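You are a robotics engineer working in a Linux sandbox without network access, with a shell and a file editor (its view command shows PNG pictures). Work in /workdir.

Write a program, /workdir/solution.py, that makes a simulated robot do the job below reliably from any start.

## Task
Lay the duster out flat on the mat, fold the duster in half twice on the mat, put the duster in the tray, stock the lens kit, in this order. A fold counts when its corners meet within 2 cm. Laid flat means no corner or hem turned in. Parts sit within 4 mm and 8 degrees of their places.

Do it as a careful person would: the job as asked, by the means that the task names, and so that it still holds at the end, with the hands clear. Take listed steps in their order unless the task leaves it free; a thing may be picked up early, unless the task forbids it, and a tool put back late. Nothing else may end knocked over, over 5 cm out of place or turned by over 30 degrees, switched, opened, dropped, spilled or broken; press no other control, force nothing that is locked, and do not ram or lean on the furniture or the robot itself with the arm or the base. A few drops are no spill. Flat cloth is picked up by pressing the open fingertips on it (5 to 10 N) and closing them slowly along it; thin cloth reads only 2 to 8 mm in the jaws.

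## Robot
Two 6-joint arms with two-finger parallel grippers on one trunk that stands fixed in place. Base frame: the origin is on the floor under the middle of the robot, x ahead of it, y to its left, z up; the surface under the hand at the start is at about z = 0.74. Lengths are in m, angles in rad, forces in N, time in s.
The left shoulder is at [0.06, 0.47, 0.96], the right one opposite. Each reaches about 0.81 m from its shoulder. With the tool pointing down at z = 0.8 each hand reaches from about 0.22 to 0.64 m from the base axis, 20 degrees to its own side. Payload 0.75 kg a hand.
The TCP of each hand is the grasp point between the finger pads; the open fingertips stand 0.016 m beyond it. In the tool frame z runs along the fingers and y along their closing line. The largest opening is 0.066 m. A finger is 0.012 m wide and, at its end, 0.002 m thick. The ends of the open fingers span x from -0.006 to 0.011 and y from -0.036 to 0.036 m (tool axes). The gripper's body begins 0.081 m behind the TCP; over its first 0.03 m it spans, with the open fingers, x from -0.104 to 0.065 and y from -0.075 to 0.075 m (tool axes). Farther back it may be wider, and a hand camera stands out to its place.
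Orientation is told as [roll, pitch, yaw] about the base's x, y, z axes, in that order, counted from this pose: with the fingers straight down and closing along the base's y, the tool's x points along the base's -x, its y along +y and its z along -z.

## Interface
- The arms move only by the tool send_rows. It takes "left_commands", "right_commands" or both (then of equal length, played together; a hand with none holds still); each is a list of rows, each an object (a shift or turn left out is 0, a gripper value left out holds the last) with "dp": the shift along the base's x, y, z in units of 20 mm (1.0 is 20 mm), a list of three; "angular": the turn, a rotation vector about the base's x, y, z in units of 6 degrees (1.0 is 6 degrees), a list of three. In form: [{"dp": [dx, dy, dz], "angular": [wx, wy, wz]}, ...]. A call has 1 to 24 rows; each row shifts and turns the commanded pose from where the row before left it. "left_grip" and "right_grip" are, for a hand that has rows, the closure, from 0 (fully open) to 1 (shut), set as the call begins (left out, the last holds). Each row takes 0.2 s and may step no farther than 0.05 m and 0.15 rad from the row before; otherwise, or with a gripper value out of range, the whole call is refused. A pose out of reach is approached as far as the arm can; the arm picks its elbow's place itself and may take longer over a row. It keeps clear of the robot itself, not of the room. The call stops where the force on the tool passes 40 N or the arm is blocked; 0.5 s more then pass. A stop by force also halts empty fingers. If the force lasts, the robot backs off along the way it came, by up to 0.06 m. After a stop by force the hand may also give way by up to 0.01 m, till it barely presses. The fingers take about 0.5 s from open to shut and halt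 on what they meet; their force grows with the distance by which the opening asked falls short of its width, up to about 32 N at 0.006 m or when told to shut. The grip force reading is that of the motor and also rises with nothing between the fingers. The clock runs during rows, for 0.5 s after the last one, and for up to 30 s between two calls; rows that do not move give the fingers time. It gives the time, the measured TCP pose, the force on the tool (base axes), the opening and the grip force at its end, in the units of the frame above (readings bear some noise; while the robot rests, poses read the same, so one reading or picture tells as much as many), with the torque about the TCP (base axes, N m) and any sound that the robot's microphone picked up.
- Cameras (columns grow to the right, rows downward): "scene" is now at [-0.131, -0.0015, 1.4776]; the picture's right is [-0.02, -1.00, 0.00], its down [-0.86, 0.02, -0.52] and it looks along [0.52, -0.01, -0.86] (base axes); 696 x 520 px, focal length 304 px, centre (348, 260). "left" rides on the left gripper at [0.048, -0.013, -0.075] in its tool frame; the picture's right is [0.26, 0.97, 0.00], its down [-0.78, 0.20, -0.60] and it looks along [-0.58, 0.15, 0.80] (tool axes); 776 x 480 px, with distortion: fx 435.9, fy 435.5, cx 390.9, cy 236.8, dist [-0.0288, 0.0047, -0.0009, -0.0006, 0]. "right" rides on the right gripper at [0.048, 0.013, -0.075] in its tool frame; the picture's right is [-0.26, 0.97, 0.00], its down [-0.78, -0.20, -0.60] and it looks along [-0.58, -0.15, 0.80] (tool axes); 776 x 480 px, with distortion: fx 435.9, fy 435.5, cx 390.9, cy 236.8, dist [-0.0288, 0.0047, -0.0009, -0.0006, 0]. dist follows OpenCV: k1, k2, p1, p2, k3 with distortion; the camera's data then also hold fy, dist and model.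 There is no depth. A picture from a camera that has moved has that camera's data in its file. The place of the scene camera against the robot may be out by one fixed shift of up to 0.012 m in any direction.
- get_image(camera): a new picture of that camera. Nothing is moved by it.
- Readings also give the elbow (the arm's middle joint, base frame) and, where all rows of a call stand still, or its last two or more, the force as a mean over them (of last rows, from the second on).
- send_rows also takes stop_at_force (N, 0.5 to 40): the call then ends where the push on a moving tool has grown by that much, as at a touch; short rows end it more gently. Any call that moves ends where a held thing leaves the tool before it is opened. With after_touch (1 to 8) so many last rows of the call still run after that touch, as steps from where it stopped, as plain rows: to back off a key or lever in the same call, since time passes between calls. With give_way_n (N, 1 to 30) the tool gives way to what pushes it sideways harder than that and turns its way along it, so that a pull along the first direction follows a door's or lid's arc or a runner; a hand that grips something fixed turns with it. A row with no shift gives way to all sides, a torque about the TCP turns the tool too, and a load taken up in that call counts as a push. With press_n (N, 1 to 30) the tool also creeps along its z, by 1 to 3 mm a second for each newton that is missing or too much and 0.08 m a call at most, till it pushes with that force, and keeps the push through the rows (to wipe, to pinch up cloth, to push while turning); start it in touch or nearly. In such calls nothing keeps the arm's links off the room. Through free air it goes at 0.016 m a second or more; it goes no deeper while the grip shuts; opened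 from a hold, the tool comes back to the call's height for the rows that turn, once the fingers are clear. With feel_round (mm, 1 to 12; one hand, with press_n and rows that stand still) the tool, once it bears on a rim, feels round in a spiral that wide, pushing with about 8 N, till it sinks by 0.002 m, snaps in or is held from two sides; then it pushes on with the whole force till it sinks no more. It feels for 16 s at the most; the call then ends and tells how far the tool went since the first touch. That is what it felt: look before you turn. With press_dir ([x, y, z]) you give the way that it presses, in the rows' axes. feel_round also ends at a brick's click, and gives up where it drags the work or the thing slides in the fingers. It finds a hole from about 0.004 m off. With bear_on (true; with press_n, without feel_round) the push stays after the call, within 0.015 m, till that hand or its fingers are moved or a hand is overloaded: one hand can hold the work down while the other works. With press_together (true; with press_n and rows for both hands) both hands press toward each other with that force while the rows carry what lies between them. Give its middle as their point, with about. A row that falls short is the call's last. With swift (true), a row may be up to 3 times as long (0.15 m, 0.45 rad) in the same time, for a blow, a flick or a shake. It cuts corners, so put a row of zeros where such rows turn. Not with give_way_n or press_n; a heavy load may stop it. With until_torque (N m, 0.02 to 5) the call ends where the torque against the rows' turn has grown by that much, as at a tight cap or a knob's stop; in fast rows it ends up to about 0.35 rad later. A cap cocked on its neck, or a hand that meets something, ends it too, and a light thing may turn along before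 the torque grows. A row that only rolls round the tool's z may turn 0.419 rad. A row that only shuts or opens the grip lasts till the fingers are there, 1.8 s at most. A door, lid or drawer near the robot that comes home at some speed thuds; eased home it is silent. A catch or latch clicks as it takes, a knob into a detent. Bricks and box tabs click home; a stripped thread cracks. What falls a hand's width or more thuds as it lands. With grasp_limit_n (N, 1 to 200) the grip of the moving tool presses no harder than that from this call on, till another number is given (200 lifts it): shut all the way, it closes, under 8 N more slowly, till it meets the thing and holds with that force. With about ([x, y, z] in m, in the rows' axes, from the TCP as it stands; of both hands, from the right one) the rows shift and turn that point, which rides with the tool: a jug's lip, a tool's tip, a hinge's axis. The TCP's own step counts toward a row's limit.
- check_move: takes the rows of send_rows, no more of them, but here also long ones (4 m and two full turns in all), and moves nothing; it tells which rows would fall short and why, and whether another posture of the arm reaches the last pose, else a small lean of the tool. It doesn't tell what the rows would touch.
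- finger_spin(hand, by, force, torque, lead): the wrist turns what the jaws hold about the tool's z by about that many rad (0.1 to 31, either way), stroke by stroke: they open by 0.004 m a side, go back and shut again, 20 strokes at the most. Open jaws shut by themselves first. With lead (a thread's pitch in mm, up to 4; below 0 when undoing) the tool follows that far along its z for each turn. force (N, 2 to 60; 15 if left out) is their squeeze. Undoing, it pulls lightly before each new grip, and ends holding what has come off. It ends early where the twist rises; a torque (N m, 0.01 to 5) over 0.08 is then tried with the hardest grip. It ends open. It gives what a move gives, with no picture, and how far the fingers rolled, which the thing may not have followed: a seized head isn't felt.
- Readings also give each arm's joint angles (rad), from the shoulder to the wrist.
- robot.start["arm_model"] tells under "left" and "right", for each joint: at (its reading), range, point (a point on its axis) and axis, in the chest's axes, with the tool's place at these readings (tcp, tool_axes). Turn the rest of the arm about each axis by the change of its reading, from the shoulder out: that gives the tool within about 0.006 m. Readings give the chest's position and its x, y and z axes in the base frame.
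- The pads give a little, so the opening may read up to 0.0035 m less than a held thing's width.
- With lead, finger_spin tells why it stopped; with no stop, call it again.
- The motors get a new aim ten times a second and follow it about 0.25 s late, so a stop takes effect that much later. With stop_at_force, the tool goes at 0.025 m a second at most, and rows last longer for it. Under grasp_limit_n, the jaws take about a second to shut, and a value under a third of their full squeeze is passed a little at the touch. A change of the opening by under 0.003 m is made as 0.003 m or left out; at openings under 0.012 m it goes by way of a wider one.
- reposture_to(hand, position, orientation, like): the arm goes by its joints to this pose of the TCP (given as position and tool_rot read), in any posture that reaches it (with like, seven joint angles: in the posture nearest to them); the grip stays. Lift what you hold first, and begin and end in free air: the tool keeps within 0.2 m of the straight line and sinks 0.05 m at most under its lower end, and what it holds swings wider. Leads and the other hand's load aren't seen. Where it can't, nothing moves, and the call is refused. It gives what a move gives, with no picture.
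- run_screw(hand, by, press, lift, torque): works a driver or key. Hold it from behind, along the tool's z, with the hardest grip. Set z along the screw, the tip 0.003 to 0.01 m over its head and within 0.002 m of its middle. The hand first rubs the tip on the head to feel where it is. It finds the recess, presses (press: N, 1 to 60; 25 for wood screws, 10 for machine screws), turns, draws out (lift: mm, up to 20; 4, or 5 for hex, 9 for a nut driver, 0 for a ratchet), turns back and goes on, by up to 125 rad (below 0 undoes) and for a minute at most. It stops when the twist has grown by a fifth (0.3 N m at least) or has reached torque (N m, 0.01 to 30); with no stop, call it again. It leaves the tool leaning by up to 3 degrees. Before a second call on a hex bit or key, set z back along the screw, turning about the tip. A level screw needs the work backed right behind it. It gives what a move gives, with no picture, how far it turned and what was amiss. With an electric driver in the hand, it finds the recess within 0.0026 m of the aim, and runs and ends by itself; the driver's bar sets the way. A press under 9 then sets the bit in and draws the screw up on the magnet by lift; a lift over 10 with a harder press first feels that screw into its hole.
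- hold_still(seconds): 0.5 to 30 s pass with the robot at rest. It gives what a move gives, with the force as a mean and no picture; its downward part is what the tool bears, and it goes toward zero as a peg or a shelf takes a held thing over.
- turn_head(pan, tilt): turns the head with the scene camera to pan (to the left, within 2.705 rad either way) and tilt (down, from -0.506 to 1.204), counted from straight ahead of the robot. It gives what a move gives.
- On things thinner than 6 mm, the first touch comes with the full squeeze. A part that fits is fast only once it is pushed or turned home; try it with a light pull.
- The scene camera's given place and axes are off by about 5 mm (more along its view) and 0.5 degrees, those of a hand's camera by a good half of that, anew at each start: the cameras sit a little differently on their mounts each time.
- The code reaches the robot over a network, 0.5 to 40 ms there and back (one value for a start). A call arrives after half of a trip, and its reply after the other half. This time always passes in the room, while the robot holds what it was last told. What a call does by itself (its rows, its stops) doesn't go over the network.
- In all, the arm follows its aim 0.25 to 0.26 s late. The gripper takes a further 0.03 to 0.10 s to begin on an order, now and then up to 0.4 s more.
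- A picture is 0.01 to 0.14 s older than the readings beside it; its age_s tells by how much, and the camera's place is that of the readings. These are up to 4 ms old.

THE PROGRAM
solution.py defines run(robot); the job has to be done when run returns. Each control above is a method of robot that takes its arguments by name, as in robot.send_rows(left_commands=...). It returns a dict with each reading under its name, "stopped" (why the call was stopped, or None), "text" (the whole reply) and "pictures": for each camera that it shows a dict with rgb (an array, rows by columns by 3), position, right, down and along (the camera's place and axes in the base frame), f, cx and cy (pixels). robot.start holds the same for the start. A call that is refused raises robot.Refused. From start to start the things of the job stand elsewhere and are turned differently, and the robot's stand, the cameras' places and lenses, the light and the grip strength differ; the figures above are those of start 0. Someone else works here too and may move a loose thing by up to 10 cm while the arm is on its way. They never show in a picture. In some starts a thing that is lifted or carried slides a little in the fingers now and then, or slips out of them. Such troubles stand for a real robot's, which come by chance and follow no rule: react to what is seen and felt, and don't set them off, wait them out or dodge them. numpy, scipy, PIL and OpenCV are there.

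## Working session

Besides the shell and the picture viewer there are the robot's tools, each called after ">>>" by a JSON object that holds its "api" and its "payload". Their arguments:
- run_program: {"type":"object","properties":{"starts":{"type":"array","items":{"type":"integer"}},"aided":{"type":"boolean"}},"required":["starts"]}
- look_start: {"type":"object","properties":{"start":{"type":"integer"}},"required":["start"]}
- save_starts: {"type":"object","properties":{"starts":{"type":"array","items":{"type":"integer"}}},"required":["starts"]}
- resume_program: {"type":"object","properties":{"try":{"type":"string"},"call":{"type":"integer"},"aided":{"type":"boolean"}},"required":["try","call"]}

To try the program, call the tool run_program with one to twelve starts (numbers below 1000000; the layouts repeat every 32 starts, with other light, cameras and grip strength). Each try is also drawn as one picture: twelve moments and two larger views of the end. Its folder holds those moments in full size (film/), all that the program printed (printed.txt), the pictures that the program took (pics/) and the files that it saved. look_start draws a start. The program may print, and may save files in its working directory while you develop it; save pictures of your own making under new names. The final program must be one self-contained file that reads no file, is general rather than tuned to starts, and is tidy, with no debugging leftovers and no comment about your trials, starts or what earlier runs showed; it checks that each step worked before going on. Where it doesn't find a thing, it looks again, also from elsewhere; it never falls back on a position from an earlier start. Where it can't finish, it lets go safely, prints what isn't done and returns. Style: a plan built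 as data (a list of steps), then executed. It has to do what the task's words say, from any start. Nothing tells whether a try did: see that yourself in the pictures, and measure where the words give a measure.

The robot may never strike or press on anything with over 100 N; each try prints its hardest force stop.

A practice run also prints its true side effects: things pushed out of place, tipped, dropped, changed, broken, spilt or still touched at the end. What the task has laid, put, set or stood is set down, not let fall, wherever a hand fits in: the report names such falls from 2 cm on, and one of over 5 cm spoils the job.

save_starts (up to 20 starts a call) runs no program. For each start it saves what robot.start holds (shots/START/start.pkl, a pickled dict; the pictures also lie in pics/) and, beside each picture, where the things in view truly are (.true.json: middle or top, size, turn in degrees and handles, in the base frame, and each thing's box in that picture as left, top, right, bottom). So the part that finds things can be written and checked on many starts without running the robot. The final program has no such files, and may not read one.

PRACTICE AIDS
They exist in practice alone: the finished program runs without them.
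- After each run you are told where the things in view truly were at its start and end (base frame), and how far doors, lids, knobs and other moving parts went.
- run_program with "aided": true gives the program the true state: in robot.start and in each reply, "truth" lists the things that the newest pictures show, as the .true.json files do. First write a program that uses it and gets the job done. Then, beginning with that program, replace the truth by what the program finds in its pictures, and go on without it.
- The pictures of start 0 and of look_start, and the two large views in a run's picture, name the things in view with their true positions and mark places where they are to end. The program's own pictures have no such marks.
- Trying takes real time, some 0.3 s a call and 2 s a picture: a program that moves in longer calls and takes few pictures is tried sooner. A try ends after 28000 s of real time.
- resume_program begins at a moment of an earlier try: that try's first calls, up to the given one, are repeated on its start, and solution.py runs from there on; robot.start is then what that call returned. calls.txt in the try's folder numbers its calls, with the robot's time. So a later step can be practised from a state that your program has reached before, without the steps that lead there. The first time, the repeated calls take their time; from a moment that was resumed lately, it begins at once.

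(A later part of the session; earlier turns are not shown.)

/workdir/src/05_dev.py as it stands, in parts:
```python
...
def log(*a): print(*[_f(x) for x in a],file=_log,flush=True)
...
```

```bash
cd /workdir; cat src/20_pictures.py src/25_fitting.py src/30_arms.py
```

```text
# ---------------------------------------------------------------- pictures

@dataclass
class View:
    """A picture with its camera; the columns of axes are right, down and along."""
    rgb: np.ndarray
    position: np.ndarray
    axes: np.ndarray
    lens: np.ndarray
    distortion: np.ndarray

    @classmethod
    def of(cls, picture):
        lens = [[picture["f"], 0, picture["cx"] - 0.5],
                [0, picture.get("fy", picture["f"]), picture["cy"] - 0.5], [0, 0, 1]]
        return cls(np.ascontiguousarray(picture["rgb"]), np.array(picture["position"], float),
                   np.column_stack([picture["right"], picture["down"], picture["along"]]),
                   np.array(lens, float), np.array(picture.get("dist", np.zeros(5)), float))

    def moved(self, twist, pivot):
        rotation = turn(twist[:3])
        return View(self.rgb, pivot + twist[3:] + rotation @ (self.position - pivot),
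                    rotation @ self.axes, self.lens, self.distortion)

    def in_frame(self, origin, axes):
        return View(self.rgb, (self.position - origin) @ axes, axes.T @ self.axes, self.lens, self.distortion)

    def project(self, points):
        local = (np.asarray(points, float) - self.position) @ self.axes
        depth = np.maximum(local[..., 2], 1e-4)
        x, y = local[..., 0] / depth, local[..., 1] / depth
        k1, k2, p1, p2, k3 = self.distortion
        r2 = np.minimum(x * x + y * y, 3)
        gain = 1 + r2 * (k1 + r2 * (k2 + r2 * k3))
        x, y = (x * gain + 2 * p1 * x * y + p2 * (r2 + 2 * x * x),
                y * gain + 2 * p2 * x * y + p1 * (r2 + 2 * y * y))
        return np.stack([x, y], -1) * self.lens.diagonal()[:2] + self.lens[:2, 2]

    def rays(self, pixels):
        pixels = np.asarray(pixels, float)
        flat = cv2.undistortPoints(pixels.reshape(-1, 1, 2), self.lens, self.distortion)
        return flat.reshape(pixels.shape) @ self.axes[:, :2].T + self.axes[:, 2]

    def on_plane(self, pixels, z=TABLE):
        rays = self.rays(pixels)
        return self.position + rays * (z - self.position[2]) / rays[..., 2:]

    def from_above(self, centre, half, cell, z=TABLE):
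        """The plane at height z round centre, as a map with +x up and +y to the left."""
        steps = half - (np.arange(round(2 * half / cell)) + 0.5) * cell
        grid = np.stack(np.broadcast_arrays(centre[0] + steps[:, None], centre[1] + steps, z), -1)
        pixels = np.clip(self.project(grid), -1e4, 1e4).astype(np.float32)
        return Map(cv2.remap(self.rgb, pixels[..., 0], pixels[..., 1], cv2.INTER_CUBIC),
                   np.asarray(centre[:2]) + half - cell / 2, cell)


@dataclass
class Map:
    rgb: np.ndarray
    origin: np.ndarray
    cell: float

    def places(self, pixels):
        return self.origin - np.asarray(pixels)[..., ::-1] * self.cell

    def pixels(self, places):
        return ((self.origin - np.asarray(places)[..., :2]) / self.cell)[..., ::-1]


def channels(rgb):
    return cv2.split(cv2.GaussianBlur(rgb, (0, 0), 0.8).astype(np.float32) + 1)


def grown(mask, size):
    return cv2.dilate(mask.astype(np.uint8), np.ones((size, size))) > 0


def opened(mask, size):
    return cv2.morphologyEx(mask.astype(np.uint8), cv2.MORPH_OPEN, np.ones((size, size))) > 0


def largest(mask):
    count, labels, stats, _ = cv2.connectedComponentsWithStats(mask.astype(np.uint8))
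    return labels == 1 + np.argmax(stats[1:, 4]) if count > 1 else mask


def pixels_of(mask):
    return np.argwhere(mask)[:, ::-1].astype(float)


def sample(mask, pixels):
    """The mask's values at these pixels; False outside the picture."""
    columns, rows = np.moveaxis(np.clip(np.round(pixels), -1, mask.shape[::-1]).astype(int) + 1, -1, 0)
    return np.pad(mask, 1)[rows, columns]


def duster_mask(rgb):
    r, g, b = channels(rgb)
    return (r - b > 0.30 * r) & (r > g) & (g > 0.62 * r) & (g - b > 0.2 * r) & (r > 50)


@dataclass
class Tip:
    """A convex corner of the cloth's outline."""
    point: np.ndarray
    outward: np.ndarray
    angle: float


def outline_of(chart, mask, spacing=0.002):
    """The mask's outer border as evenly spaced places."""
    contours, _ = cv2.findContours(mask.astype(np.uint8), cv2.RETR_EXTERNAL, cv2.CHAIN_APPROX_NONE)
    border = chart.places(max(contours, key=len)[:, 0])
    border = gaussian_filter1d(border, 1.5, axis=0, mode="wrap")
    border = np.vstack([border, border[:1]])
    along = np.r_[0, np.cumsum(norm(np.diff(border, axis=0), axis=1))]
    even = np.arange(0, along[-1], spacing)
    return np.column_stack([np.interp(even, along, coordinate) for coordinate in border.T])


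def tips_of(outline, arm=13, bluntest=140):
    """The corners of an outline, each measured between the points arm steps before and after it."""
    before, after = np.roll(outline, arm, 0) - outline, np.roll(outline, -arm, 0) - outline
    sense = np.sign(cv2.contourArea(outline.astype(np.float32), oriented=True))
    angles = sense * (heading(before.T) - heading(after.T)) % 360
    sharpest = minimum_filter1d(angles, arm + 1, mode="wrap")
    return [Tip(outline[i], -unit(unit(before[i]) + unit(after[i])), angles[i])
            for i in np.flatnonzero((angles == sharpest) & (angles < bluntest))]


def mat_mask(rgb):
    r, g, b = channels(rgb)
    return largest(opened((b > 1.08 * g) & (b > 1.3 * r) & (b > 50), 3))


def mat_border(rgb):
    """Pixels where the mat meets the bare table."""
    r, g, b = channels(rgb)
    mat = mat_mask(rgb)
    bare = opened((g > 1.03 * b) & (g > 0.97 * r) & (g > 60), 5)
    border = mat & grown(~mat, 3) & grown(bare, 9) & ~grown(duster_mask(rgb), 17)
    pixels = pixels_of(border)
    return pixels[::max(1, len(pixels) // 150)]


def off_border(view, pixels, mat):
    """How far, in pixels, seen points are from the mat's outline."""
    points = view.on_plane(pixels)
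    gap = np.max(np.abs(points[:, :2] - mat) - MAT_HALF, axis=1)
    sight = points - view.position
    return gap * view.lens[0, 0] * -sight[:, 2] / np.sum(sight ** 2, axis=1)


# ---------------------------------------------------------------- fitting shapes to pictures

def log_colours(view, blur=0.8):
    return np.log(cv2.GaussianBlur(view.rgb.astype(np.float32), (0, 0), blur) + 12)


def read_at(picture, view, points):
    """The picture's values where it shows these points; not a number outside it."""
    pixels = np.clip(view.project(points), -1e4, 1e4).astype(np.float32).reshape(len(points), -1, 2)
    values = cv2.remap(picture, pixels[..., 0], pixels[..., 1], cv2.INTER_LINEAR, borderValue=[np.nan] * 4)
    return values.reshape(points.shape[:-1] + picture.shape[2:])


def grid_round(centre, half, step):
    lines = [middle + np.arange(-reach, reach + pace / 2, pace) for middle, reach, pace in zip(centre, half, step)]
    return np.stack(np.meshgrid(*lines), -1).reshape(-1, len(centre))


def fit(score, guess, spread, blurs):
    """The values near a guess that score best, and their score.

    Ever closer swarms of values are tried; score also takes the width of the edges that it is to look for.
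    """
    random = np.random.default_rng(0)
    middle, scatter = np.zeros(len(guess)), np.eye(len(guess))
    for blur in np.geomspace(*blurs, 14):
        tries = random.multivariate_normal(middle, scatter, 300)
        scores = score(guess + tries * spread, blur) - 0.004 * np.sum(tries ** 2, axis=1)
        best = tries[np.argsort(-scores)[:40]]
        scatter = 0.3 * scatter + 0.7 * (best - middle).T @ (best - middle) / len(best)
        middle = best.mean(0)
    found = guess + middle * spread
    return found, score(found[None], blurs[1])[0]


FINGER_EDGES = [((0.0146, 0.045, -0.0135), (0.0075, 0.0353, 0.0165), (1, 0, 0.6)),
                ((0.0075, 0.0333, 0.0165), (-0.0023, 0.0333, 0.0165), (0, -1, 0)),
                ((-0.0023, 0.0333, 0.0165), (-0.0076, 0.0333, -0.0135), (0, -1, 0))]


def camera_offset(views):
    """How far a hand's camera sits from its given place, by the open fingers in views in the tool's frame."""
    light = np.max([log_colours(view).mean(2) for view in views], axis=0)
    points = np.vstack([np.linspace(start, end, 13)[1:-1] for start, end, _ in FINGER_EDGES])
    outward = np.repeat([way for _, _, way in FINGER_EDGES], 11, axis=0)
    points, outward = (np.vstack([one, one * [1, -1, 1]]) for one in (points, outward))

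    def score(offsets, blur):
        outside, inside = (read_at(light, views[0], points - offsets[:, None] + way * blur * outward) for way in (1, -1))
        return np.nan_to_num((outside - inside) / (np.abs(outside - inside) + 0.3)).mean(1)

    return fit(score, np.zeros(3), np.full(3, 0.004), (0.003, 0.0003))[0]


# ---------------------------------------------------------------- the robot

class Rig:
    """Moves the arms and takes pictures, correcting both by what calibrate found."""

    def __init__(self, robot):
        self.robot, self.state = robot, robot.start
        self.errors = {camera: np.zeros(9) for camera in ("scene", *HANDS)}

    def reading(self, hand):
        axes = Rotation.from_euler("xyz", self.state[hand + "_tool_rot"]).as_matrix() @ FINGERS_DOWN
        return np.array(self.state[hand + "_position"]), axes

    def corrected(self, hand, p, axes, sign=1):
        twist = sign * posture(hand, p, axes)[1] @ self.errors[hand][:6]
        return p + twist[3:], turn(twist[:3]) @ axes

    def tool(self, hand):
        return self.corrected(hand, *self.reading(hand))

    def tips(self, hand):
        p, axes = self.tool(hand)
        return p + FINGERTIP * axes[:, 2]

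    def pose(self, hand):
        p, axes = self.tool(hand)
        lean = np.degrees(np.arccos(np.clip(-axes[2, 2], -1, 1))) * towards(heading(axes[:, 2]))
        yaw, ahead = heading((leaning(*lean).T @ axes)[:, 1]) - 90, bearing(hand, p)
        return np.r_[p, ahead + wrap(yaw - ahead), lean]

    def width(self, hand):
        return self.state[hand + "_width"]

    def force(self, hand):
        return np.array(self.state[hand + "_contact_force"])

    def shot(self, camera):
        """An uncorrected view, and a function that corrects it for given errors."""
        view = View.of(self.robot.get_image(camera=camera)["pictures"][camera])
        if camera == "scene":
            return view, lambda errors: view.moved(errors[:6], view.position)
        p, axes = self.reading(camera)
        twists = posture(camera, p, axes)[1]
        return view, lambda errors: view.moved(
            twists @ errors[:6] + np.r_[0, 0, 0, axes @ errors[6:]], p)

    def look(self, camera):
        return self.shot(camera)[1](self.errors[camera])

    def send(self, rows, grip=None, **options):
        """Play rows of (shift, turn) for each hand; grip gives openings. True if all were played."""
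        for hand, opening in (grip or {}).items():
            options[hand + "_grip"] = 1 - opening / FULL_OPENING
        for first in range(0, max(map(len, rows.values())), 24):
            commands = {hand + "_commands": [{"dp": list(shift / 0.02), "angular": list(np.degrees(spin) / 6)}
                                             for shift, spin in steps[first:first + 24]]
                        for hand, steps in rows.items()}
            self.state = self.robot.send_rows(**commands, **options)
            show(self, rows)  #D
            if self.state["stopped"] or "short by" in self.state["text"]:
                return False
        return True

    def shift(self, shifts, step=0.02, rows=1, **options):
        rows = max(rows, *(int(np.ceil(norm(shift) / step)) for shift in shifts.values()))
        return self.send({hand: [(np.asarray(shift, float) / rows, np.zeros(3))] * rows
                          for hand, shift in shifts.items()}, **options)

    def stay(self, hands, rows=1, **options):
        return self.shift({hand: np.zeros(3) for hand in hands}, rows=rows, **options)

    def rows_through(self, paths):
        rows = {}
        for hand, poses in paths.items():
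            stations = [self.reading(hand)] + [self.corrected(hand, pose[:3], tool_axes(*pose[3:]), -1) for pose in poses]
            rows[hand] = [(b[0] - a[0], turn_between(a[1], b[1])) for a, b in zip(stations, stations[1:])]
        split = {hand: [] for hand in rows}
        for together in zip(*rows.values()):
            parts = 1 + int(max(max(norm(shift) / 0.049, norm(spin) / 0.145) for shift, spin in together))
            for hand, (shift, spin) in zip(rows, together):
                split[hand] += [(shift / parts, spin / parts)] * parts
        return split

    def move(self, paths, step=0.04, **options):
        """Take each hand through its poses (one, or as many as the other's), leaning it where reach needs that."""
        paths = {hand: np.vstack([self.pose(hand), path]) for hand, path in paths.items()}
        for hand, path in paths.items():
            ahead = bearing(hand, path.T)
            path[:, 3] = ahead + wrap(path[:, 3] - ahead)
        dense = {hand: [] for hand in paths}
        for leg in range(1, max(map(len, paths.values()))):
            count = 1 + int(max(max(norm(change[:3]) / step, norm(change[3:]) / 6)
                                for change in (path[leg] - path[leg - 1] for path in paths.values())))
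            for hand, path in paths.items():
                dense[hand] += [within_reach(hand, pose) for pose in np.linspace(*path[leg - 1:leg + 1], count + 1)[1:]]
        for _ in range(5):
            if self.send(self.rows_through(dense), **options):
                return True
            done = np.argmin(sum(norm((np.array(poses) - self.pose(hand)) * POSE_SCALE, axis=1)
                                 for hand, poses in dense.items()))
            dense = {hand: poses[done + 2:] for hand, poses in dense.items()}
            if self.state["stopped"] or not any(dense.values()):
                break
        return False

    def settle(self, poses, within=0.0015, **options):
        """Repeat a short move till the soft joints have really got there, or what lies below holds the hand up."""
        poses = {hand: np.array(pose) for hand, pose in poses.items()}
        for attempt in range(4):
            for hand, pose in poses.items():
                if attempt and self.force(hand)[2] > 12:
                    pose[2] = max(pose[2], self.pose(hand)[2])
            misses = [self.pose(hand) - pose for hand, pose in poses.items()]
            if all(norm(miss[:3]) < within and norm(miss[3:]) < 500 * within for miss in misses):
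                break
            self.move(poses, step=0.02, **options)

    def miss(self, hand, pose):
        """The turn and the shift that would take a hand to a pose."""
        p, axes = self.tool(hand)
        return np.r_[turn_between(axes, tool_axes(*pose[3:])), pose[:3] - p]

    def swoop(self, fixes, drop, deeper=0.0, **options):
        """Back off with every joint and come straight down again, moved by a fix, so that the joints stick as before."""
        rows = {}
        for hand, fix in fixes.items():
            twists = posture(hand, *self.reading(hand))[1]
            rates = np.linalg.solve(twists, np.r_[0, 0, 0, UP])
            way = np.where(np.abs(rates) > 0.5, np.sign(rates), [-1, 1, 1, 1, 1, 1])
            up = np.r_[0, 0, 0, UP] * drop
            aside = twists @ (way * np.radians([1.2, 0.8, 0.8, 3, 3, 3]))
            aside[5] = 0.006
            steps = [up, aside] + [(fix - aside) / 2] * 2 + [-up / 3] * round(3 + 3 * deeper / drop)
            rows[hand] = [(step[3:], step[:3]) for step in steps]
        return self.send(rows, **options)

    def rise(self, hands, z):
        self.shift({hand: UP * max(0.0, z - self.pose(hand)[2]) for hand in hands}, step=0.03)

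    def park(self, hands=HANDS):
        self.move({hand: [np.r_[self.pose(hand)[:2], max(self.pose(hand)[2], 0.93), self.pose(hand)[3:]],
                          PARKED[hand]] for hand in hands})

    def calibrate(self, shots, mat):
        """Refine the errors of joints and cameras, and the mat's place, by views of the mat's border."""
        joints = np.r_[np.radians([0.5, 0.5, 0.5, 2, 2, 3]), [0.0005] * 3]
        spread = np.r_[np.radians([0.5] * 3), [0.01] * 6, joints, joints]
        cameras = ("scene", *HANDS)
        known = np.array([self.errors[camera] for camera in cameras])
        seen = [(cameras.index(camera), correct, mat_border(view.rgb)) for camera, view, correct in shots]

        def misfit(x):
            errors = known + (x[2:] * spread).reshape(3, 9)
            return np.concatenate([off_border(correct(errors[i]), pixels, mat + x[:2] / 100) * 0.2
                                   for i, correct, pixels in seen if len(pixels) > 20] + [x[2:] * 0.5])

        x = least_squares(misfit, np.zeros(29), loss="soft_l1", f_scale=0.5).x
        self.errors = dict(zip(cameras, known + (x[2:] * spread).reshape(3, 9)))
        log("calibrated", mat + x[:2] / 100, [(c, np.degrees(e[:6]).round(2).tolist(), (e[6:] * 1000).round(1).tolist()) if c != "scene" else (np.degrees(e[:3]).round(2).tolist(), (e[3:6] * 1000).round(1).tolist()) for c, e in self.errors.items()], "rms px", np.sqrt(np.mean(misfit(x)[:-27] ** 2)) * 5, [len(s[2]) for s in seen])  #D
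        return mat + x[:2] / 100


SURVEY = [
    {"left": (-0.08, 0.17, 0.97, -55, 0, 0), "right": (-0.17, -0.24, 0.97, 50, 6, 8)},
    {"left": (0.02, 0.20, 0.88, -115, 0, 0), "right": (-0.13, -0.20, 0.88, 5, 20, 2)},
    {"left": (0.0, 0.07, 0.88, 15, 10, 3), "right": (-0.15, -0.22, 0.88, 95, 0, 15)},
]


def survey(rig):
    """Find the mat, and calibrate the arms and cameras on it. Returns its centre."""
    rig.move({hand: PARKED[hand] for hand in HANDS}, grip=dict.fromkeys(HANDS, FULL_OPENING))
    for pan, tilt in [(0.22, 0.9), (0.0, 1.0), (0.45, 0.9)]:
        rig.state = rig.robot.turn_head(pan=pan, tilt=tilt)
        shots = [("scene", *rig.shot("scene"))]
        table = shots[0][1].from_above([0.5, 0.2], 0.45, 0.002)
        places = table.places(pixels_of(mat_mask(table.rgb)))
        if len(places) and np.all(np.abs(np.ptp(places, axis=0) - 2 * MAT_HALF) < 0.06):
            break
    else:
        raise Failed("the mat was not found")
    mat = (places.min(0) + places.max(0)) / 2
    fingers = {hand: [] for hand in HANDS}
    for poses in SURVEY:
        rig.move({hand: np.add(pose, [*mat, 0, 0, 0, 0]) for hand, pose in poses.items()})
        rig.stay(HANDS)
        for hand in HANDS:
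            shots.append((hand, *rig.shot(hand)))
            fingers[hand].append(shots[-1][1].in_frame(*rig.reading(hand)))
    for hand in HANDS:
        rig.errors[hand][6:] = camera_offset(fingers[hand])
    log("OFFSETS", [rig.errors[hand][6:] * 1000 for hand in HANDS])  #D
    return rig.calibrate(shots, mat)
```

```bash
cd /workdir; cat dev/l.sh; grep -E "SEAT|HOME|RESULT|KR" runs/037_start7/log.txt | cut -c1-200 | head -50; echo; grep -E "SEAT|HOME|RESULT|KR" runs/037_start14/log.txt | cut -c1-200 | head -24
```

```text
#!/bin/bash
# l.sh RUN_START [max lines] [width] : log without picture lines, capped
grep -v '  pic' /workdir/runs/${1/_/_start}/log.txt | cut -c1-${3:-230} | head -${2:-70}
KR [0.548, -0.236, 0.765, -0.077] rack q0.38
SEAT lens spray bottle [-5.222, -0.826, -11.357] [1.733, 0.172] 0.1545 18 [[-5.0, -0.0, -18.0], 0]
SEAT lens spray bottle [-1.2, 4.337, 0.049] [1.734, 0.346] 0.1993 18 [[-1.0, 5.0, -7.0], 0]
SEAT lens spray bottle [1.129, -0.386, 2.111] [2.094, 0.069] 0.2161 18 [[2.0, 1.0, -6.0], 0]
SEAT lens spray bottle [0.397, -1.199, 2.788] [0.1, -0.219] 0.2182 18 [[3.0, -0.0, -5.0], 2]
HOME [1.071, 1.568, -20.937] [1.661, 1.401]
RESULT 57.8 lens spray bottle [[0.0, -1.0, 20.0], 0]
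KR [0.547, -0.236, 0.765, -0.201] rack q0.36
SEAT lens brush [1.507, -0.35, -14.273] [0.959, -0.266] 0.3126 18 [[1.0, -1.0, -20.0], 1]
SEAT lens brush [-3.139, -0.701, 0.629] [1.273, 0.153] 0.3116 18 [[-3.0, -1.0, -6.0], 1]
SEAT lens brush [0.363, 1.853, 0.261] [1.495, 0.079] 0.3165 18 [[0.0, 2.0, -6.0], 1]
SEAT lens brush [2.188, 1.246, 2.201] [1.927, 0.321] 0.315 18 [[1.0, 1.0, -4.0], 1]
SEAT lens brush [3.733, 3.668, 3.378] [2.96, 1.56] 0.3182 18 [[2.0, 2.0, -2.0], 1]
SEAT lens brush [-6.611, -1.768, -3.377] [-1.11, -1.343] 0.3025 18 [[-5.0, -1.0, -8.0], 3]
SEAT lens brush [-0.22, -2.422, -2.218] [-1.667, -1.446] 0.3169 18 [[2.0, -1.0, -7.0], 4]
SEAT lens brush [3.114, -0.069, 2.402] [0.271, 0.14] 0.3127 18 [[4.0, 0.0, -3.0], 1]
SEAT lens brush [1.694, 2.539, 2.263] [0.824, 0.198] 0.3142 18 [[2.0, 2.0, -4.0], 1]
HOME [4.304, 2.74, -19.229] [-0.029, -0.742]
RESULT 105.1 lens brush [[-1.0, 0.0, 20.0], 0]
KR [0.549, -0.235, 0.765, -0.082] rack q0.43
SEAT air blower [-8.232, 0.111, -12.747] [-0.31, -0.397] 0.3322 18 [[-6.0, 1.0, -20.0], 1]
SEAT air blower [1.317, 1.037, 1.045] [-0.324, -0.397] 0.383 18 [[3.0, 1.0, -5.0], 1]
SEAT air blower [3.545, 2.473, 3.527] [0.176, -0.128] 0.3835 18 [[4.0, 2.0, -2.0], 0]
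SEAT air blower [-1.103, 0.041, -1.339] [-0.203, -0.459] 0.3695 18 [[0.0, 0.0, -7.0], 1]
HOME [3.028, 0.631, -19.233] [0.913, 0.323]
RESULT 142.7 air blower [[-1.0, 0.0, 20.0], 0]
KR [0.549, -0.234, 0.765, 0.63] rack q0.30
SEAT swab tube [-2.557, 1.13, -14.318] [3.003, 3.459] 0.2035 18 [[-4.0, -1.0, -19.0], 2]
SEAT swab tube [2.689, -1.821, -0.72] [0.547, 0.658] 0.2426 18 [[3.0, -2.0, -5.0], 2]
SEAT swab tube [4.6, 3.092, 3.473] [1.124, 0.557] 0.2757 18 [[4.0, 3.0, -1.0], 2]
SEAT swab tube [0.506, -0.4, 1.607] [1.274, 0.603] 0.2544 18 [[0.0, -0.0, -3.0], 2]
HOME [1.932, 1.704, -18.071] [1.566, 1.281]
RESULT 181.5 swab tube [[-2.0, -2.0, 20.0], 0]

KR [0.542, -0.146, 0.764, 0.106] rack q0.36
SEAT lens spray bottle [2.209, 0.465, -2.933] [0.906, 1.692] 0.207 18 [[2.0, -0.0, -9.0], 1]
SEAT lens spray bottle [-1.147, 1.995, 2.551] [1.309, 1.632] 0.2157 18 [[-2.0, 2.0, -4.0], 1]
SEAT lens spray bottle [0.67, 0.743, 9.467] [0.869, 0.411] 0.2405 18 [[1.0, 2.0, 2.0], 1]
SEAT lens spray bottle [-0.235, 1.007, -4.354] [0.15, 0.322] 0.1977 18 [[-2.0, -0.0, -11.0], 1]
SEAT lens spray bottle [-0.442, -0.545, -4.486] [0.047, 0.001] 0.1862 18 [[-2.0, -1.0, -11.0], 1]
SEAT lens spray bottle [-0.777, -1.166, -1.064] [0.207, -0.244] 0.1932 18 [[-2.0, -2.0, -8.0], 1]
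SEAT lens spray bottle [-2.245, -0.619, 2.831] [0.028, -0.087] 0.208 17 [[-2.0, -0.0, -2.0], 1]
SEAT lens spray bottle [0.666, 0.69, 8.726] [0.452, 0.282] 0.2479 17 [[2.0, 1.0, 2.0], 1]
SEAT lens spray bottle [0.413, 0.616, 2.494] [-0.064, -0.195] 0.1831 17 [[-4.0, -1.0, -4.0], 1]
SEAT lens spray bottle [2.875, 0.883, 2.107] [-0.454, -0.432] 0.1881 16 [[-4.0, -1.0, -4.0], 2]
SEAT lens spray bottle [1.225, 1.062, 2.454] [-0.083, -0.3] 0.1801 16 [[-5.0, -1.0, -4.0], 1]
SEAT lens spray bottle [1.324, 0.02, 1.454] [0.036, -0.056] 0.166 16 [[-6.0, -2.0, -5.0], 1]
SEAT lens spray bottle [-2.828, -0.184, -3.322] [-0.333, -0.234] 0.1652 16 [[-9.0, -2.0, -10.0], 1]
SEAT lens spray bottle [0.692, -0.702, 1.512] [-0.134, -0.159] 0.1674 16 [[-6.0, -3.0, -5.0], 1]
SEAT lens spray bottle [-3.568, 0.2, 4.588] [-0.147, -0.19] 0.202 15 [[-3.0, -1.0, 0.0], 1]
SEAT lens spray bottle [1.093, 0.909, 11.887] [0.97, 0.566] 0.2353 15 [[-0.0, -0.0, 5.0], 1]
SEAT lens spray bottle [-2.803, -1.198, -6.557] [-0.147, -0.329] 0.1075 15 [[-12.0, -6.0, -13.0], 1]
SEAT lens spray bottle [-1.66, -0.491, -2.34] [-0.248, -0.319] 0.1633 15 [[-11.0, -5.0, -8.0], 1]
SEAT lens spray bottle [0.797, 1.218, 2.485] [-0.023, -0.168] 0.1016 15 [[-9.0, -4.0, -3.0], 1]
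SEAT lens spray bottle [0.399, 1.858, 5.378] [-0.26, -0.33] 0.1076 14 [[-6.0, -3.0, -1.0], 2]
SEAT lens spray bottle [2.279, 2.821, 3.459] [0.42, 0.503] 0.1809 14 [[-5.0, -2.0, -3.0], 1]
SEAT lens spray bottle [-3.121, -2.664, -3.955] [-0.422, -0.495] 0.1116 14 [[-10.0, -7.0, -10.0], 2]
SEAT lens spray bottle [1.522, 1.053, 6.928] [0.301, 0.022] 0.1829 14 [[-4.0, -4.0, 1.0], 1]
```

```bash
cd /workdir; ls runs/037_start14 | head -30; grep -vE "  pic|KP" runs/037_start14/log.txt | sed -n '/^GRIP/,$p' | cut -c1-190 | head -42; cat dev/m.py
```

```text
calls.txt
film
film.png
k_002.png
k_003.png
k_004.png
k_005.png
k_006.png
k_007.png
k_008.png
k_009.png
k_010.png
k_011.png
k_012.png
k_013.png
k_014.png
k_015.png
k_016.png
k_017.png
k_018.png
k_019.png
k_020.png
k_021.png
k_022.png
k_023.png
k_024.png
k_025.png
k_026.png
k_027.png
k_028.png
GRIP lens spray bottle 12.0 [0.448, -0.368, 0.786, 64.796, 9.369, 19.905] [0.548, -0.068, 0.789, 39.518, 16.971, 13.999] [0.0158, 0.1391]
  > 19 27.8 r [0.535, -0.089, 0.82] [39, 17, 14] F[1.0, 0.4, 0.2] w0.0439/0.0  
  > 20 28.5 r [0.535, -0.089, 0.819] [39, 17, 14] F[-0.3, 0.8, 1.5] w0.0439/0.1  
KR [0.542, -0.146, 0.764, 0.106] rack q0.36
  > 22 31.7 r [0.429, -0.396, 0.86] [66, 9, 21] F[0.6, 0.8, 1.9] w0.066/0.1  
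  > 23 32.4 r [0.429, -0.396, 0.859] [65, 9, 21] F[0.4, 0.2, 0.7] w0.066/0.0  
  > 25 35.0 r [0.436, -0.359, 0.789] [64, 10, 20] F[0.1, 0.5, 0.9] w0.0581/0.0  
  > 27 35.9 r [0.435, -0.357, 0.781] [65, 9, 20] F[-0.5, -0.6, 1.3] w0.0581/0.0  
  > 29 37.5 r [0.436, -0.355, 0.781] [65, 10, 20] F[0.6, 0.3, 2.6] w0.0307/20.0  
  > 30 41.8 r [0.54, -0.066, 0.818] [40, 16, 13] F[0.6, 0.7, -0.1] w0.0307/19.5  
SEAT lens spray bottle [2.209, 0.465, -2.933] [0.906, 1.692] 0.207 18 [[2.0, -0.0, -9.0], 1]
  > 32 44.0 r [0.544, -0.067, 0.813] [39, 16, 13] F[-0.2, 0.2, 0.6] w0.0307/19.6  
SEAT lens spray bottle [-1.147, 1.995, 2.551] [1.309, 1.632] 0.2157 18 [[-2.0, 2.0, -4.0], 1]
  > 34 46.2 r [0.541, -0.067, 0.807] [40, 17, 15] F[4.3, 3.6, 0.4] w0.0307/19.4  
SEAT lens spray bottle [0.67, 0.743, 9.467] [0.869, 0.411] 0.2405 18 [[1.0, 2.0, 2.0], 1]
  > 36 48.4 r [0.541, -0.067, 0.82] [40, 17, 15] F[1.6, 0.9, 0.2] w0.0307/20.5  
SEAT lens spray bottle [-0.235, 1.007, -4.354] [0.15, 0.322] 0.1977 18 [[-2.0, -0.0, -11.0], 1]
  > 38 50.6 r [0.542, -0.066, 0.82] [39, 17, 15] F[0.1, 0.4, 0.5] w0.0307/19.8  
SEAT lens spray bottle [-0.442, -0.545, -4.486] [0.047, 0.001] 0.1862 18 [[-2.0, -1.0, -11.0], 1]
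  > 40 52.8 r [0.542, -0.066, 0.817] [39, 17, 15] F[0.7, 0.6, 1.3] w0.0307/20.5  
SEAT lens spray bottle [-0.777, -1.166, -1.064] [0.207, -0.244] 0.1932 18 [[-2.0, -2.0, -8.0], 1]
  > 42 54.3 r [0.544, -0.063, 0.808] [40, 18, 16] F[-1.4, -0.7, 6.9] w0.0307/19.3  
  > 43 56.2 r [0.54, -0.068, 0.811] [39, 18, 15] F[0.5, 0.3, -0.1] w0.0307/19.8  
SEAT lens spray bottle [-2.245, -0.619, 2.831] [0.028, -0.087] 0.208 17 [[-2.0, -0.0, -2.0], 1]
  > 45 58.4 r [0.537, -0.069, 0.806] [39, 17, 15] F[2.6, 2.1, 0.5] w0.0307/19.3  
SEAT lens spray bottle [0.666, 0.69, 8.726] [0.452, 0.282] 0.2479 17 [[2.0, 1.0, 2.0], 1]
  > 47 60.6 r [0.537, -0.069, 0.817] [39, 17, 15] F[1.6, 1.8, 0.5] w0.0307/19.9  
SEAT lens spray bottle [0.413, 0.616, 2.494] [-0.064, -0.195] 0.1831 17 [[-4.0, -1.0, -4.0], 1]
  > 49 61.9 r [0.539, -0.067, 0.813] [40, 18, 16] F[-0.2, -0.7, 3.2] w0.0307/20.0  
  > 50 63.9 r [0.537, -0.069, 0.818] [39, 18, 15] F[1.3, 0.3, 1.2] w0.0307/19.7  
SEAT lens spray bottle [2.875, 0.883, 2.107] [-0.454, -0.432] 0.1881 16 [[-4.0, -1.0, -4.0], 2]
  > 52 66.0 r [0.538, -0.07, 0.817] [39, 17, 15] F[-1.0, -0.6, 0.2] w0.0307/19.8  
SEAT lens spray bottle [1.225, 1.062, 2.454] [-0.083, -0.3] 0.1801 16 [[-5.0, -1.0, -4.0], 1]
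  > 54 68.2 r [0.538, -0.069, 0.818] [39, 17, 15] F[-1.3, -1.2, 0.6] w0.0307/20.0  
SEAT lens spray bottle [1.324, 0.02, 1.454] [0.036, -0.056] 0.166 16 [[-6.0, -2.0, -5.0], 1]
  > 56 70.4 r [0.542, -0.068, 0.823] [39, 18, 15] F[1.0, 0.3, 0.0] w0.0307/19.6  
SEAT lens spray bottle [-2.828, -0.184, -3.322] [-0.333, -0.234] 0.1652 16 [[-9.0, -2.0, -10.0], 1]
  > 58 72.5 r [0.539, -0.068, 0.818] [39, 17, 15] F[0.7, 0.6, 0.2] w0.0307/19.7  
SEAT lens spray bottle [0.692, -0.702, 1.512] [-0.134, -0.159] 0.1674 16 [[-6.0, -3.0, -5.0], 1]
  > 60 74.1 r [0.542, -0.065, 0.813] [40, 18, 16] F[-0.4, -0.5, 5.6] w0.0307/19.5  
  > 61 76.0 r [0.536, -0.07, 0.814] [39, 18, 15] F[0.2, -1.3, 0.7] w0.0307/19.9  
SEAT lens spray bottle [-3.568, 0.2, 4.588] [-0.147, -0.19] 0.202 15 [[-3.0, -1.0, 0.0], 1]
import sys,glob,os,re
from PIL import Image, ImageDraw
# m.py run cols width prefixes [first last] : montage in shooting order; cols=0 gives one row per start
run,cols,w,pre=sys.argv[1],int(sys.argv[2]),int(sys.argv[3]),sys.argv[4].split(',')
lo,hi=(int(sys.argv[5]),int(sys.argv[6])) if len(sys.argv)>5 else (0,999)
ds=[d for r in run.split(',') for d in sorted(glob.glob('/workdir/runs/'+(r+'_*' if '_' not in r else r.replace('_','_start'))),key=lambda d:int(d.split('start')[1]))]
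num=lambda f:int(f[-7:-4])
rows=[sorted([f for p in pre for f in glob.glob(f'{d}/{p}_[0-9][0-9][0-9].png') if lo<=num(f)<=hi],key=num) for d in ds]
if cols: rows=[r[i:i+cols] for r in rows for i in range(0,len(r),cols)]
rows=[r for r in rows if r]
def load(f):
    im=Image.open(f).convert('RGB'); im=im.resize((w,int(im.size[1]*w/im.size[0])),Image.LANCZOS)
    ImageDraw.Draw(im).text((3,2),f.split('start')[1].replace('/',' ')[:-4],fill=(255,0,255)); return im
ims=[[load(f) for f in r] for r in rows]; hs=[max(i.size[1] for i in r) for r in ims]
W=Image.new('RGB',(w*max(map(len,rows)),sum(hs)))
for y,r in enumerate(ims):
    for x,im in enumerate(r): W.paste(im,(x*w,sum(hs[:y])))
W.save('/workdir/pics/a.png'); print(W.size)
```

```bash
cd /workdir; cat > /tmp/st.py <<'E'
import re,glob,sys,ast
for f in sorted(glob.glob(f'/workdir/runs/{sys.argv[1]}_start*/log.txt')):
    L=[l for l in open(f) if not l.startswith(('  pic','KP'))]
    print(f); n=0
    for i,l in enumerate(L):
        if l.startswith('SEAT'):
            j=i+1
            while j<len(L) and L[j].startswith('  >'): j+=1
            if j-i-1>=2 and n<9:
                n+=1
                print('  ',l.strip()[5:150],'OK' if j<len(L) and L[j].startswith('HOME') else 'no', L[i-1].split(' r ')[1][:38],'->',L[i+1].split(' r ')[1][:58])
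E
python3 /tmp/st.py 037 | cut -c1-220
```

```text
/workdir/runs/037_start12/log.txt
   lens spray bottle [0.555, 0.23, 1.203] [0.639, 0.109] 0.1873 18 [[1.0, 1.0, -6.0], 1] no [0.547, -0.108, 0.815] [36, 18, 13] F[ -> [0.548, -0.107, 0.804] [36, 18, 14] F[-0.2, 0.3, 0.0] w0.0
   lens spray bottle [0.512, -0.482, 2.232] [0.358, -0.232] 0.1298 17 [[-4.0, -4.0, -5.0], 1] no [0.547, -0.107, 0.814] [36, 18, 14] F[ -> [0.548, -0.105, 0.808] [36, 19, 14] F[-3.4, -3.5, 7.4] w0.
   lens spray bottle [-0.735, 1.001, 2.466] [0.57, -0.027] 0.1121 16 [[-10.0, -2.0, -5.0], 1] no [0.551, -0.109, 0.813] [36, 18, 13] F[ -> [0.552, -0.108, 0.809] [36, 19, 14] F[-0.1, -0.2, 3.5] w0.
   lens spray bottle [-0.392, 0.485, 0.541] [0.43, 0.1] 0.1042 15 [[-8.0, -4.0, -6.0], 1] no [0.549, -0.106, 0.815] [36, 18, 13] F[ -> [0.553, -0.103, 0.808] [36, 19, 14] F[-0.8, -2.6, 8.1] w0.
   lens spray bottle [-0.58, -0.582, 3.629] [0.294, -0.331] 0.1092 14 [[-5.0, -5.0, -3.0], 1] no [0.547, -0.106, 0.813] [36, 18, 14] F[ -> [0.547, -0.104, 0.808] [36, 19, 14] F[-4.3, -3.5, 8.8] w0.
   lens spray bottle [-0.415, -0.045, 0.846] [0.559, -0.002] 0.1091 13 [[-6.0, -2.0, -6.0], 1] no [0.546, -0.108, 0.815] [36, 18, 13] F[ -> [0.548, -0.106, 0.808] [36, 19, 14] F[-1.2, -1.4, 5.5] w0.
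   lens spray bottle [-0.726, -0.626, -0.982] [0.757, 0.095] 0.1087 12 [[-7.0, -1.0, -8.0], 1] no [0.547, -0.11, 0.817] [36, 18, 13] F[- -> [0.55, -0.107, 0.809] [36, 19, 14] F[-1.3, -1.6, 7.2] w0.0
   lens spray bottle [-0.393, -0.172, 1.083] [0.734, 0.102] 0.1092 11 [[-9.0, -1.0, -6.0], 1] no [0.549, -0.11, 0.815] [36, 18, 13] F[- -> [0.552, -0.108, 0.809] [36, 19, 14] F[-1.6, -1.1, 5.1] w0.
   lens spray bottle [1.298, 0.083, 0.024] [0.781, 0.39] 0.1061 10 [[-11.0, -3.0, -7.0], 0] no [0.551, -0.108, 0.816] [36, 18, 13] F[ -> [0.553, -0.106, 0.809] [36, 19, 14] F[-0.8, -0.9, 4.4] w0.
/workdir/runs/037_start14/log.txt
   lens spray bottle [-0.777, -1.166, -1.064] [0.207, -0.244] 0.1932 18 [[-2.0, -2.0, -8.0], 1] no [0.542, -0.066, 0.817] [39, 17, 15] F[ -> [0.544, -0.063, 0.808] [40, 18, 16] F[-1.4, -0.7, 6.9] w0.
   lens spray bottle [0.413, 0.616, 2.494] [-0.064, -0.195] 0.1831 17 [[-4.0, -1.0, -4.0], 1] no [0.537, -0.069, 0.817] [39, 17, 15] F[ -> [0.539, -0.067, 0.813] [40, 18, 16] F[-0.2, -0.7, 3.2] w0.
   lens spray bottle [0.692, -0.702, 1.512] [-0.134, -0.159] 0.1674 16 [[-6.0, -3.0, -5.0], 1] no [0.539, -0.068, 0.818] [39, 17, 15] F[ -> [0.542, -0.065, 0.813] [40, 18, 16] F[-0.4, -0.5, 5.6] w0.
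   lens spray bottle [0.797, 1.218, 2.485] [-0.023, -0.168] 0.1016 15 [[-9.0, -4.0, -3.0], 1] no [0.529, -0.072, 0.817] [40, 17, 15] F[ -> [0.531, -0.07, 0.813] [40, 18, 16] F[0.1, -1.5, 4.4] w0.03
   lens spray bottle [0.053, 1.283, -0.015] [0.366, 0.451] 0.1694 14 [[-6.0, -4.0, -6.0], 1] no [0.527, -0.071, 0.819] [40, 17, 14] F[ -> [0.53, -0.069, 0.813] [40, 18, 15] F[0.5, 0.5, 2.1] w0.030
   lens spray bottle [0.102, -0.077, 0.532] [-0.069, -0.11] 0.1808 13 [[-4.0, -3.0, -6.0], 1] no [0.526, -0.073, 0.819] [40, 18, 15] F[ -> [0.528, -0.07, 0.813] [40, 18, 16] F[-0.6, -0.4, 6.8] w0.0
   lens spray bottle [-1.176, -0.482, 1.816] [0.098, -0.037] 0.0996 12 [[-9.0, -2.0, -4.0], 1] no [0.529, -0.074, 0.818] [39, 17, 15] F[ -> [0.531, -0.073, 0.813] [40, 18, 16] F[-1.3, -1.6, 6.4] w0.
   lens spray bottle [0.137, 0.888, 1.666] [-0.145, -0.217] 0.1195 11 [[-10.0, -1.0, -4.0], 1] no [0.53, -0.076, 0.818] [40, 17, 15] F[- -> [0.533, -0.073, 0.813] [40, 19, 16] F[-1.7, -2.0, 9.4] w0.
   lens spray bottle [0.618, -0.17, 1.751] [0.315, 0.179] 0.1075 10 [[-14.0, -5.0, -4.0], 1] no [0.533, -0.072, 0.817] [40, 17, 15] F[ -> [0.537, -0.069, 0.813] [40, 18, 16] F[-2.3, -1.5, 6.1] w0.
/workdir/runs/037_start30/log.txt
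   lens spray bottle [-0.671, 1.985, 1.477] [1.251, 0.233] 0.132 18 [[1.0, 3.0, -5.0], 2] OK [0.548, 0.031, 0.817] [45, 28, 29] F[- -> [0.548, 0.032, 0.804] [46, 28, 29] F[-2.1, -2.1, 1.0] w0.0
   lens brush [1.573, -0.433, 1.395] [0.268, 0.174] 0.2429 18 [[2.0, 0.0, -4.0], 1] OK [0.546, -0.018, 0.823] [63, 15, 28] F[ -> [0.547, -0.017, 0.809] [63, 15, 28] F[-0.4, -1.0, -0.3] w0
   air blower [3.016, 1.212, 6.41] [0.727, 0.821] 0.332 18 [[2.0, 0.0, 2.0], 2] no [0.544, -0.073, 0.799] [38, 14, 11] F[ -> [0.544, -0.072, 0.796] [38, 15, 12] F[1.5, 1.2, 1.7] w0.03
   air blower [0.023, -0.774, 0.203] [0.668, 1.093] 0.3682 17 [[-1.0, -2.0, -4.0], 2] no [0.538, -0.076, 0.806] [38, 14, 11] F[ -> [0.539, -0.075, 0.799] [38, 15, 11] F[-0.1, -0.1, 2.4] w0.
   air blower [0.189, -0.356, -0.438] [0.273, 0.552] 0.3753 16 [[-2.0, 0.0, -6.0], 1] OK [0.539, -0.077, 0.807] [38, 15, 11] F[ -> [0.538, -0.078, 0.789] [38, 15, 12] F[0.3, 0.3, 0.0] w0.03
   swab tube [-1.57, 0.081, -1.396] [1.175, 0.567] 0.2333 18 [[-1.0, -0.0, -6.0], 1] OK [0.536, -0.137, 0.812] [55, 13, 18] F[ -> [0.536, -0.137, 0.794] [55, 12, 18] F[-0.7, -0.1, 1.0] w0.
/workdir/runs/037_start5/log.txt
   lens spray bottle [-0.813, -0.313, -1.633] [0.24, 0.091] 0.1709 18 [[-1.0, -2.0, -8.0], 1] no [0.536, -0.058, 0.82] [40, 18, 14] F[1 -> [0.537, -0.057, 0.812] [40, 19, 15] F[-2.0, -2.2, 5.3] w0.
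   lens spray bottle [-0.779, 0.352, -0.169] [-0.189, -0.262] 0.1669 17 [[-2.0, -0.0, -6.0], 2] no [0.535, -0.059, 0.819] [40, 18, 15] F[ -> [0.537, -0.058, 0.81] [40, 19, 15] F[-1.9, -1.9, 6.2] w0.0
   lens spray bottle [-0.238, -0.823, 0.394] [-0.966, -0.582] 0.1062 16 [[-14.0, -8.0, -5.0], 2] no [0.537, -0.058, 0.822] [40, 19, 15] F[ -> [0.54, -0.056, 0.815] [40, 19, 15] F[-1.0, -2.0, 7.2] w0.0
   lens spray bottle [0.511, 0.803, 0.761] [-0.287, -0.285] 0.1137 15 [[-12.0, -9.0, -5.0], 1] no [0.536, -0.057, 0.821] [40, 18, 14] F[ -> [0.538, -0.055, 0.815] [40, 19, 15] F[-0.3, -0.6, 1.7] w0.
   lens spray bottle [0.397, 0.844, 2.562] [-0.565, -0.245] 0.1061 14 [[-9.0, -9.0, -3.0], 2] no [0.533, -0.057, 0.819] [40, 18, 14] F[ -> [0.535, -0.055, 0.815] [40, 19, 15] F[-0.5, 0.3, 6.7] w0.0
   lens spray bottle [0.471, -0.335, -3.492] [-0.412, -0.14] 0.1031 13 [[-8.0, -8.0, -9.0], 2] no [0.532, -0.058, 0.825] [40, 18, 14] F[ -> [0.535, -0.056, 0.815] [40, 19, 15] F[-2.9, -2.3, 6.6] w0.
   lens spray bottle [-0.087, -0.287, -0.785] [-0.68, -0.708] 0.1007 12 [[-10.0, -5.0, -6.0], 2] no [0.534, -0.061, 0.822] [40, 18, 15] F[ -> [0.536, -0.058, 0.816] [40, 19, 16] F[-3.2, -2.8, 8.7] w0.
   lens spray bottle [0.859, -0.131, -1.24] [0.553, 0.583] 0.1094 11 [[-12.0, -6.0, -8.0], 0] no [0.536, -0.06, 0.824] [40, 18, 15] F[- -> [0.54, -0.057, 0.816] [40, 19, 15] F[-1.3, -2.6, 6.2] w0.0
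   lens spray bottle [0.205, 0.858, 0.74] [0.018, 0.422] 0.1055 10 [[-16.0, -7.0, -5.0], 1] no [0.54, -0.059, 0.822] [40, 18, 15] F[- -> [0.543, -0.056, 0.816] [40, 19, 15] F[-0.6, -0.2, 6.6] w0.
/workdir/runs/037_start7/log.txt
   lens spray bottle [0.397, -1.199, 2.788] [0.1, -0.219] 0.2182 18 [[3.0, -0.0, -5.0], 2] OK [0.547, -0.154, 0.815] [32, 21, 13] F[ -> [0.548, -0.154, 0.804] [32, 21, 12] F[0.3, -1.1, 0.0] w0.0
   lens brush [1.694, 2.539, 2.263] [0.824, 0.198] 0.3142 18 [[2.0, 2.0, -4.0], 1] OK [0.545, -0.211, 0.815] [48, 15, 17] F[ -> [0.547, -0.209, 0.805] [48, 16, 17] F[-0.6, 0.2, 1.0] w0.0
   air blower [-1.103, 0.041, -1.339] [-0.203, -0.459] 0.3695 18 [[0.0, 0.0, -7.0], 1] OK [0.551, -0.26, 0.811] [32, 12, 8] F[-1 -> [0.552, -0.26, 0.794] [33, 12, 8] F[-0.9, -0.4, 0.1] w0.03
   swab tube [0.506, -0.4, 1.607] [1.274, 0.603] 0.2544 18 [[0.0, -0.0, -3.0], 2] OK [0.55, -0.319, 0.815] [67, 18, 43] F[- -> [0.551, -0.319, 0.801] [67, 18, 43] F[-3.0, 0.4, 0.8] w0.0
/workdir/runs/037_start8/log.txt
```

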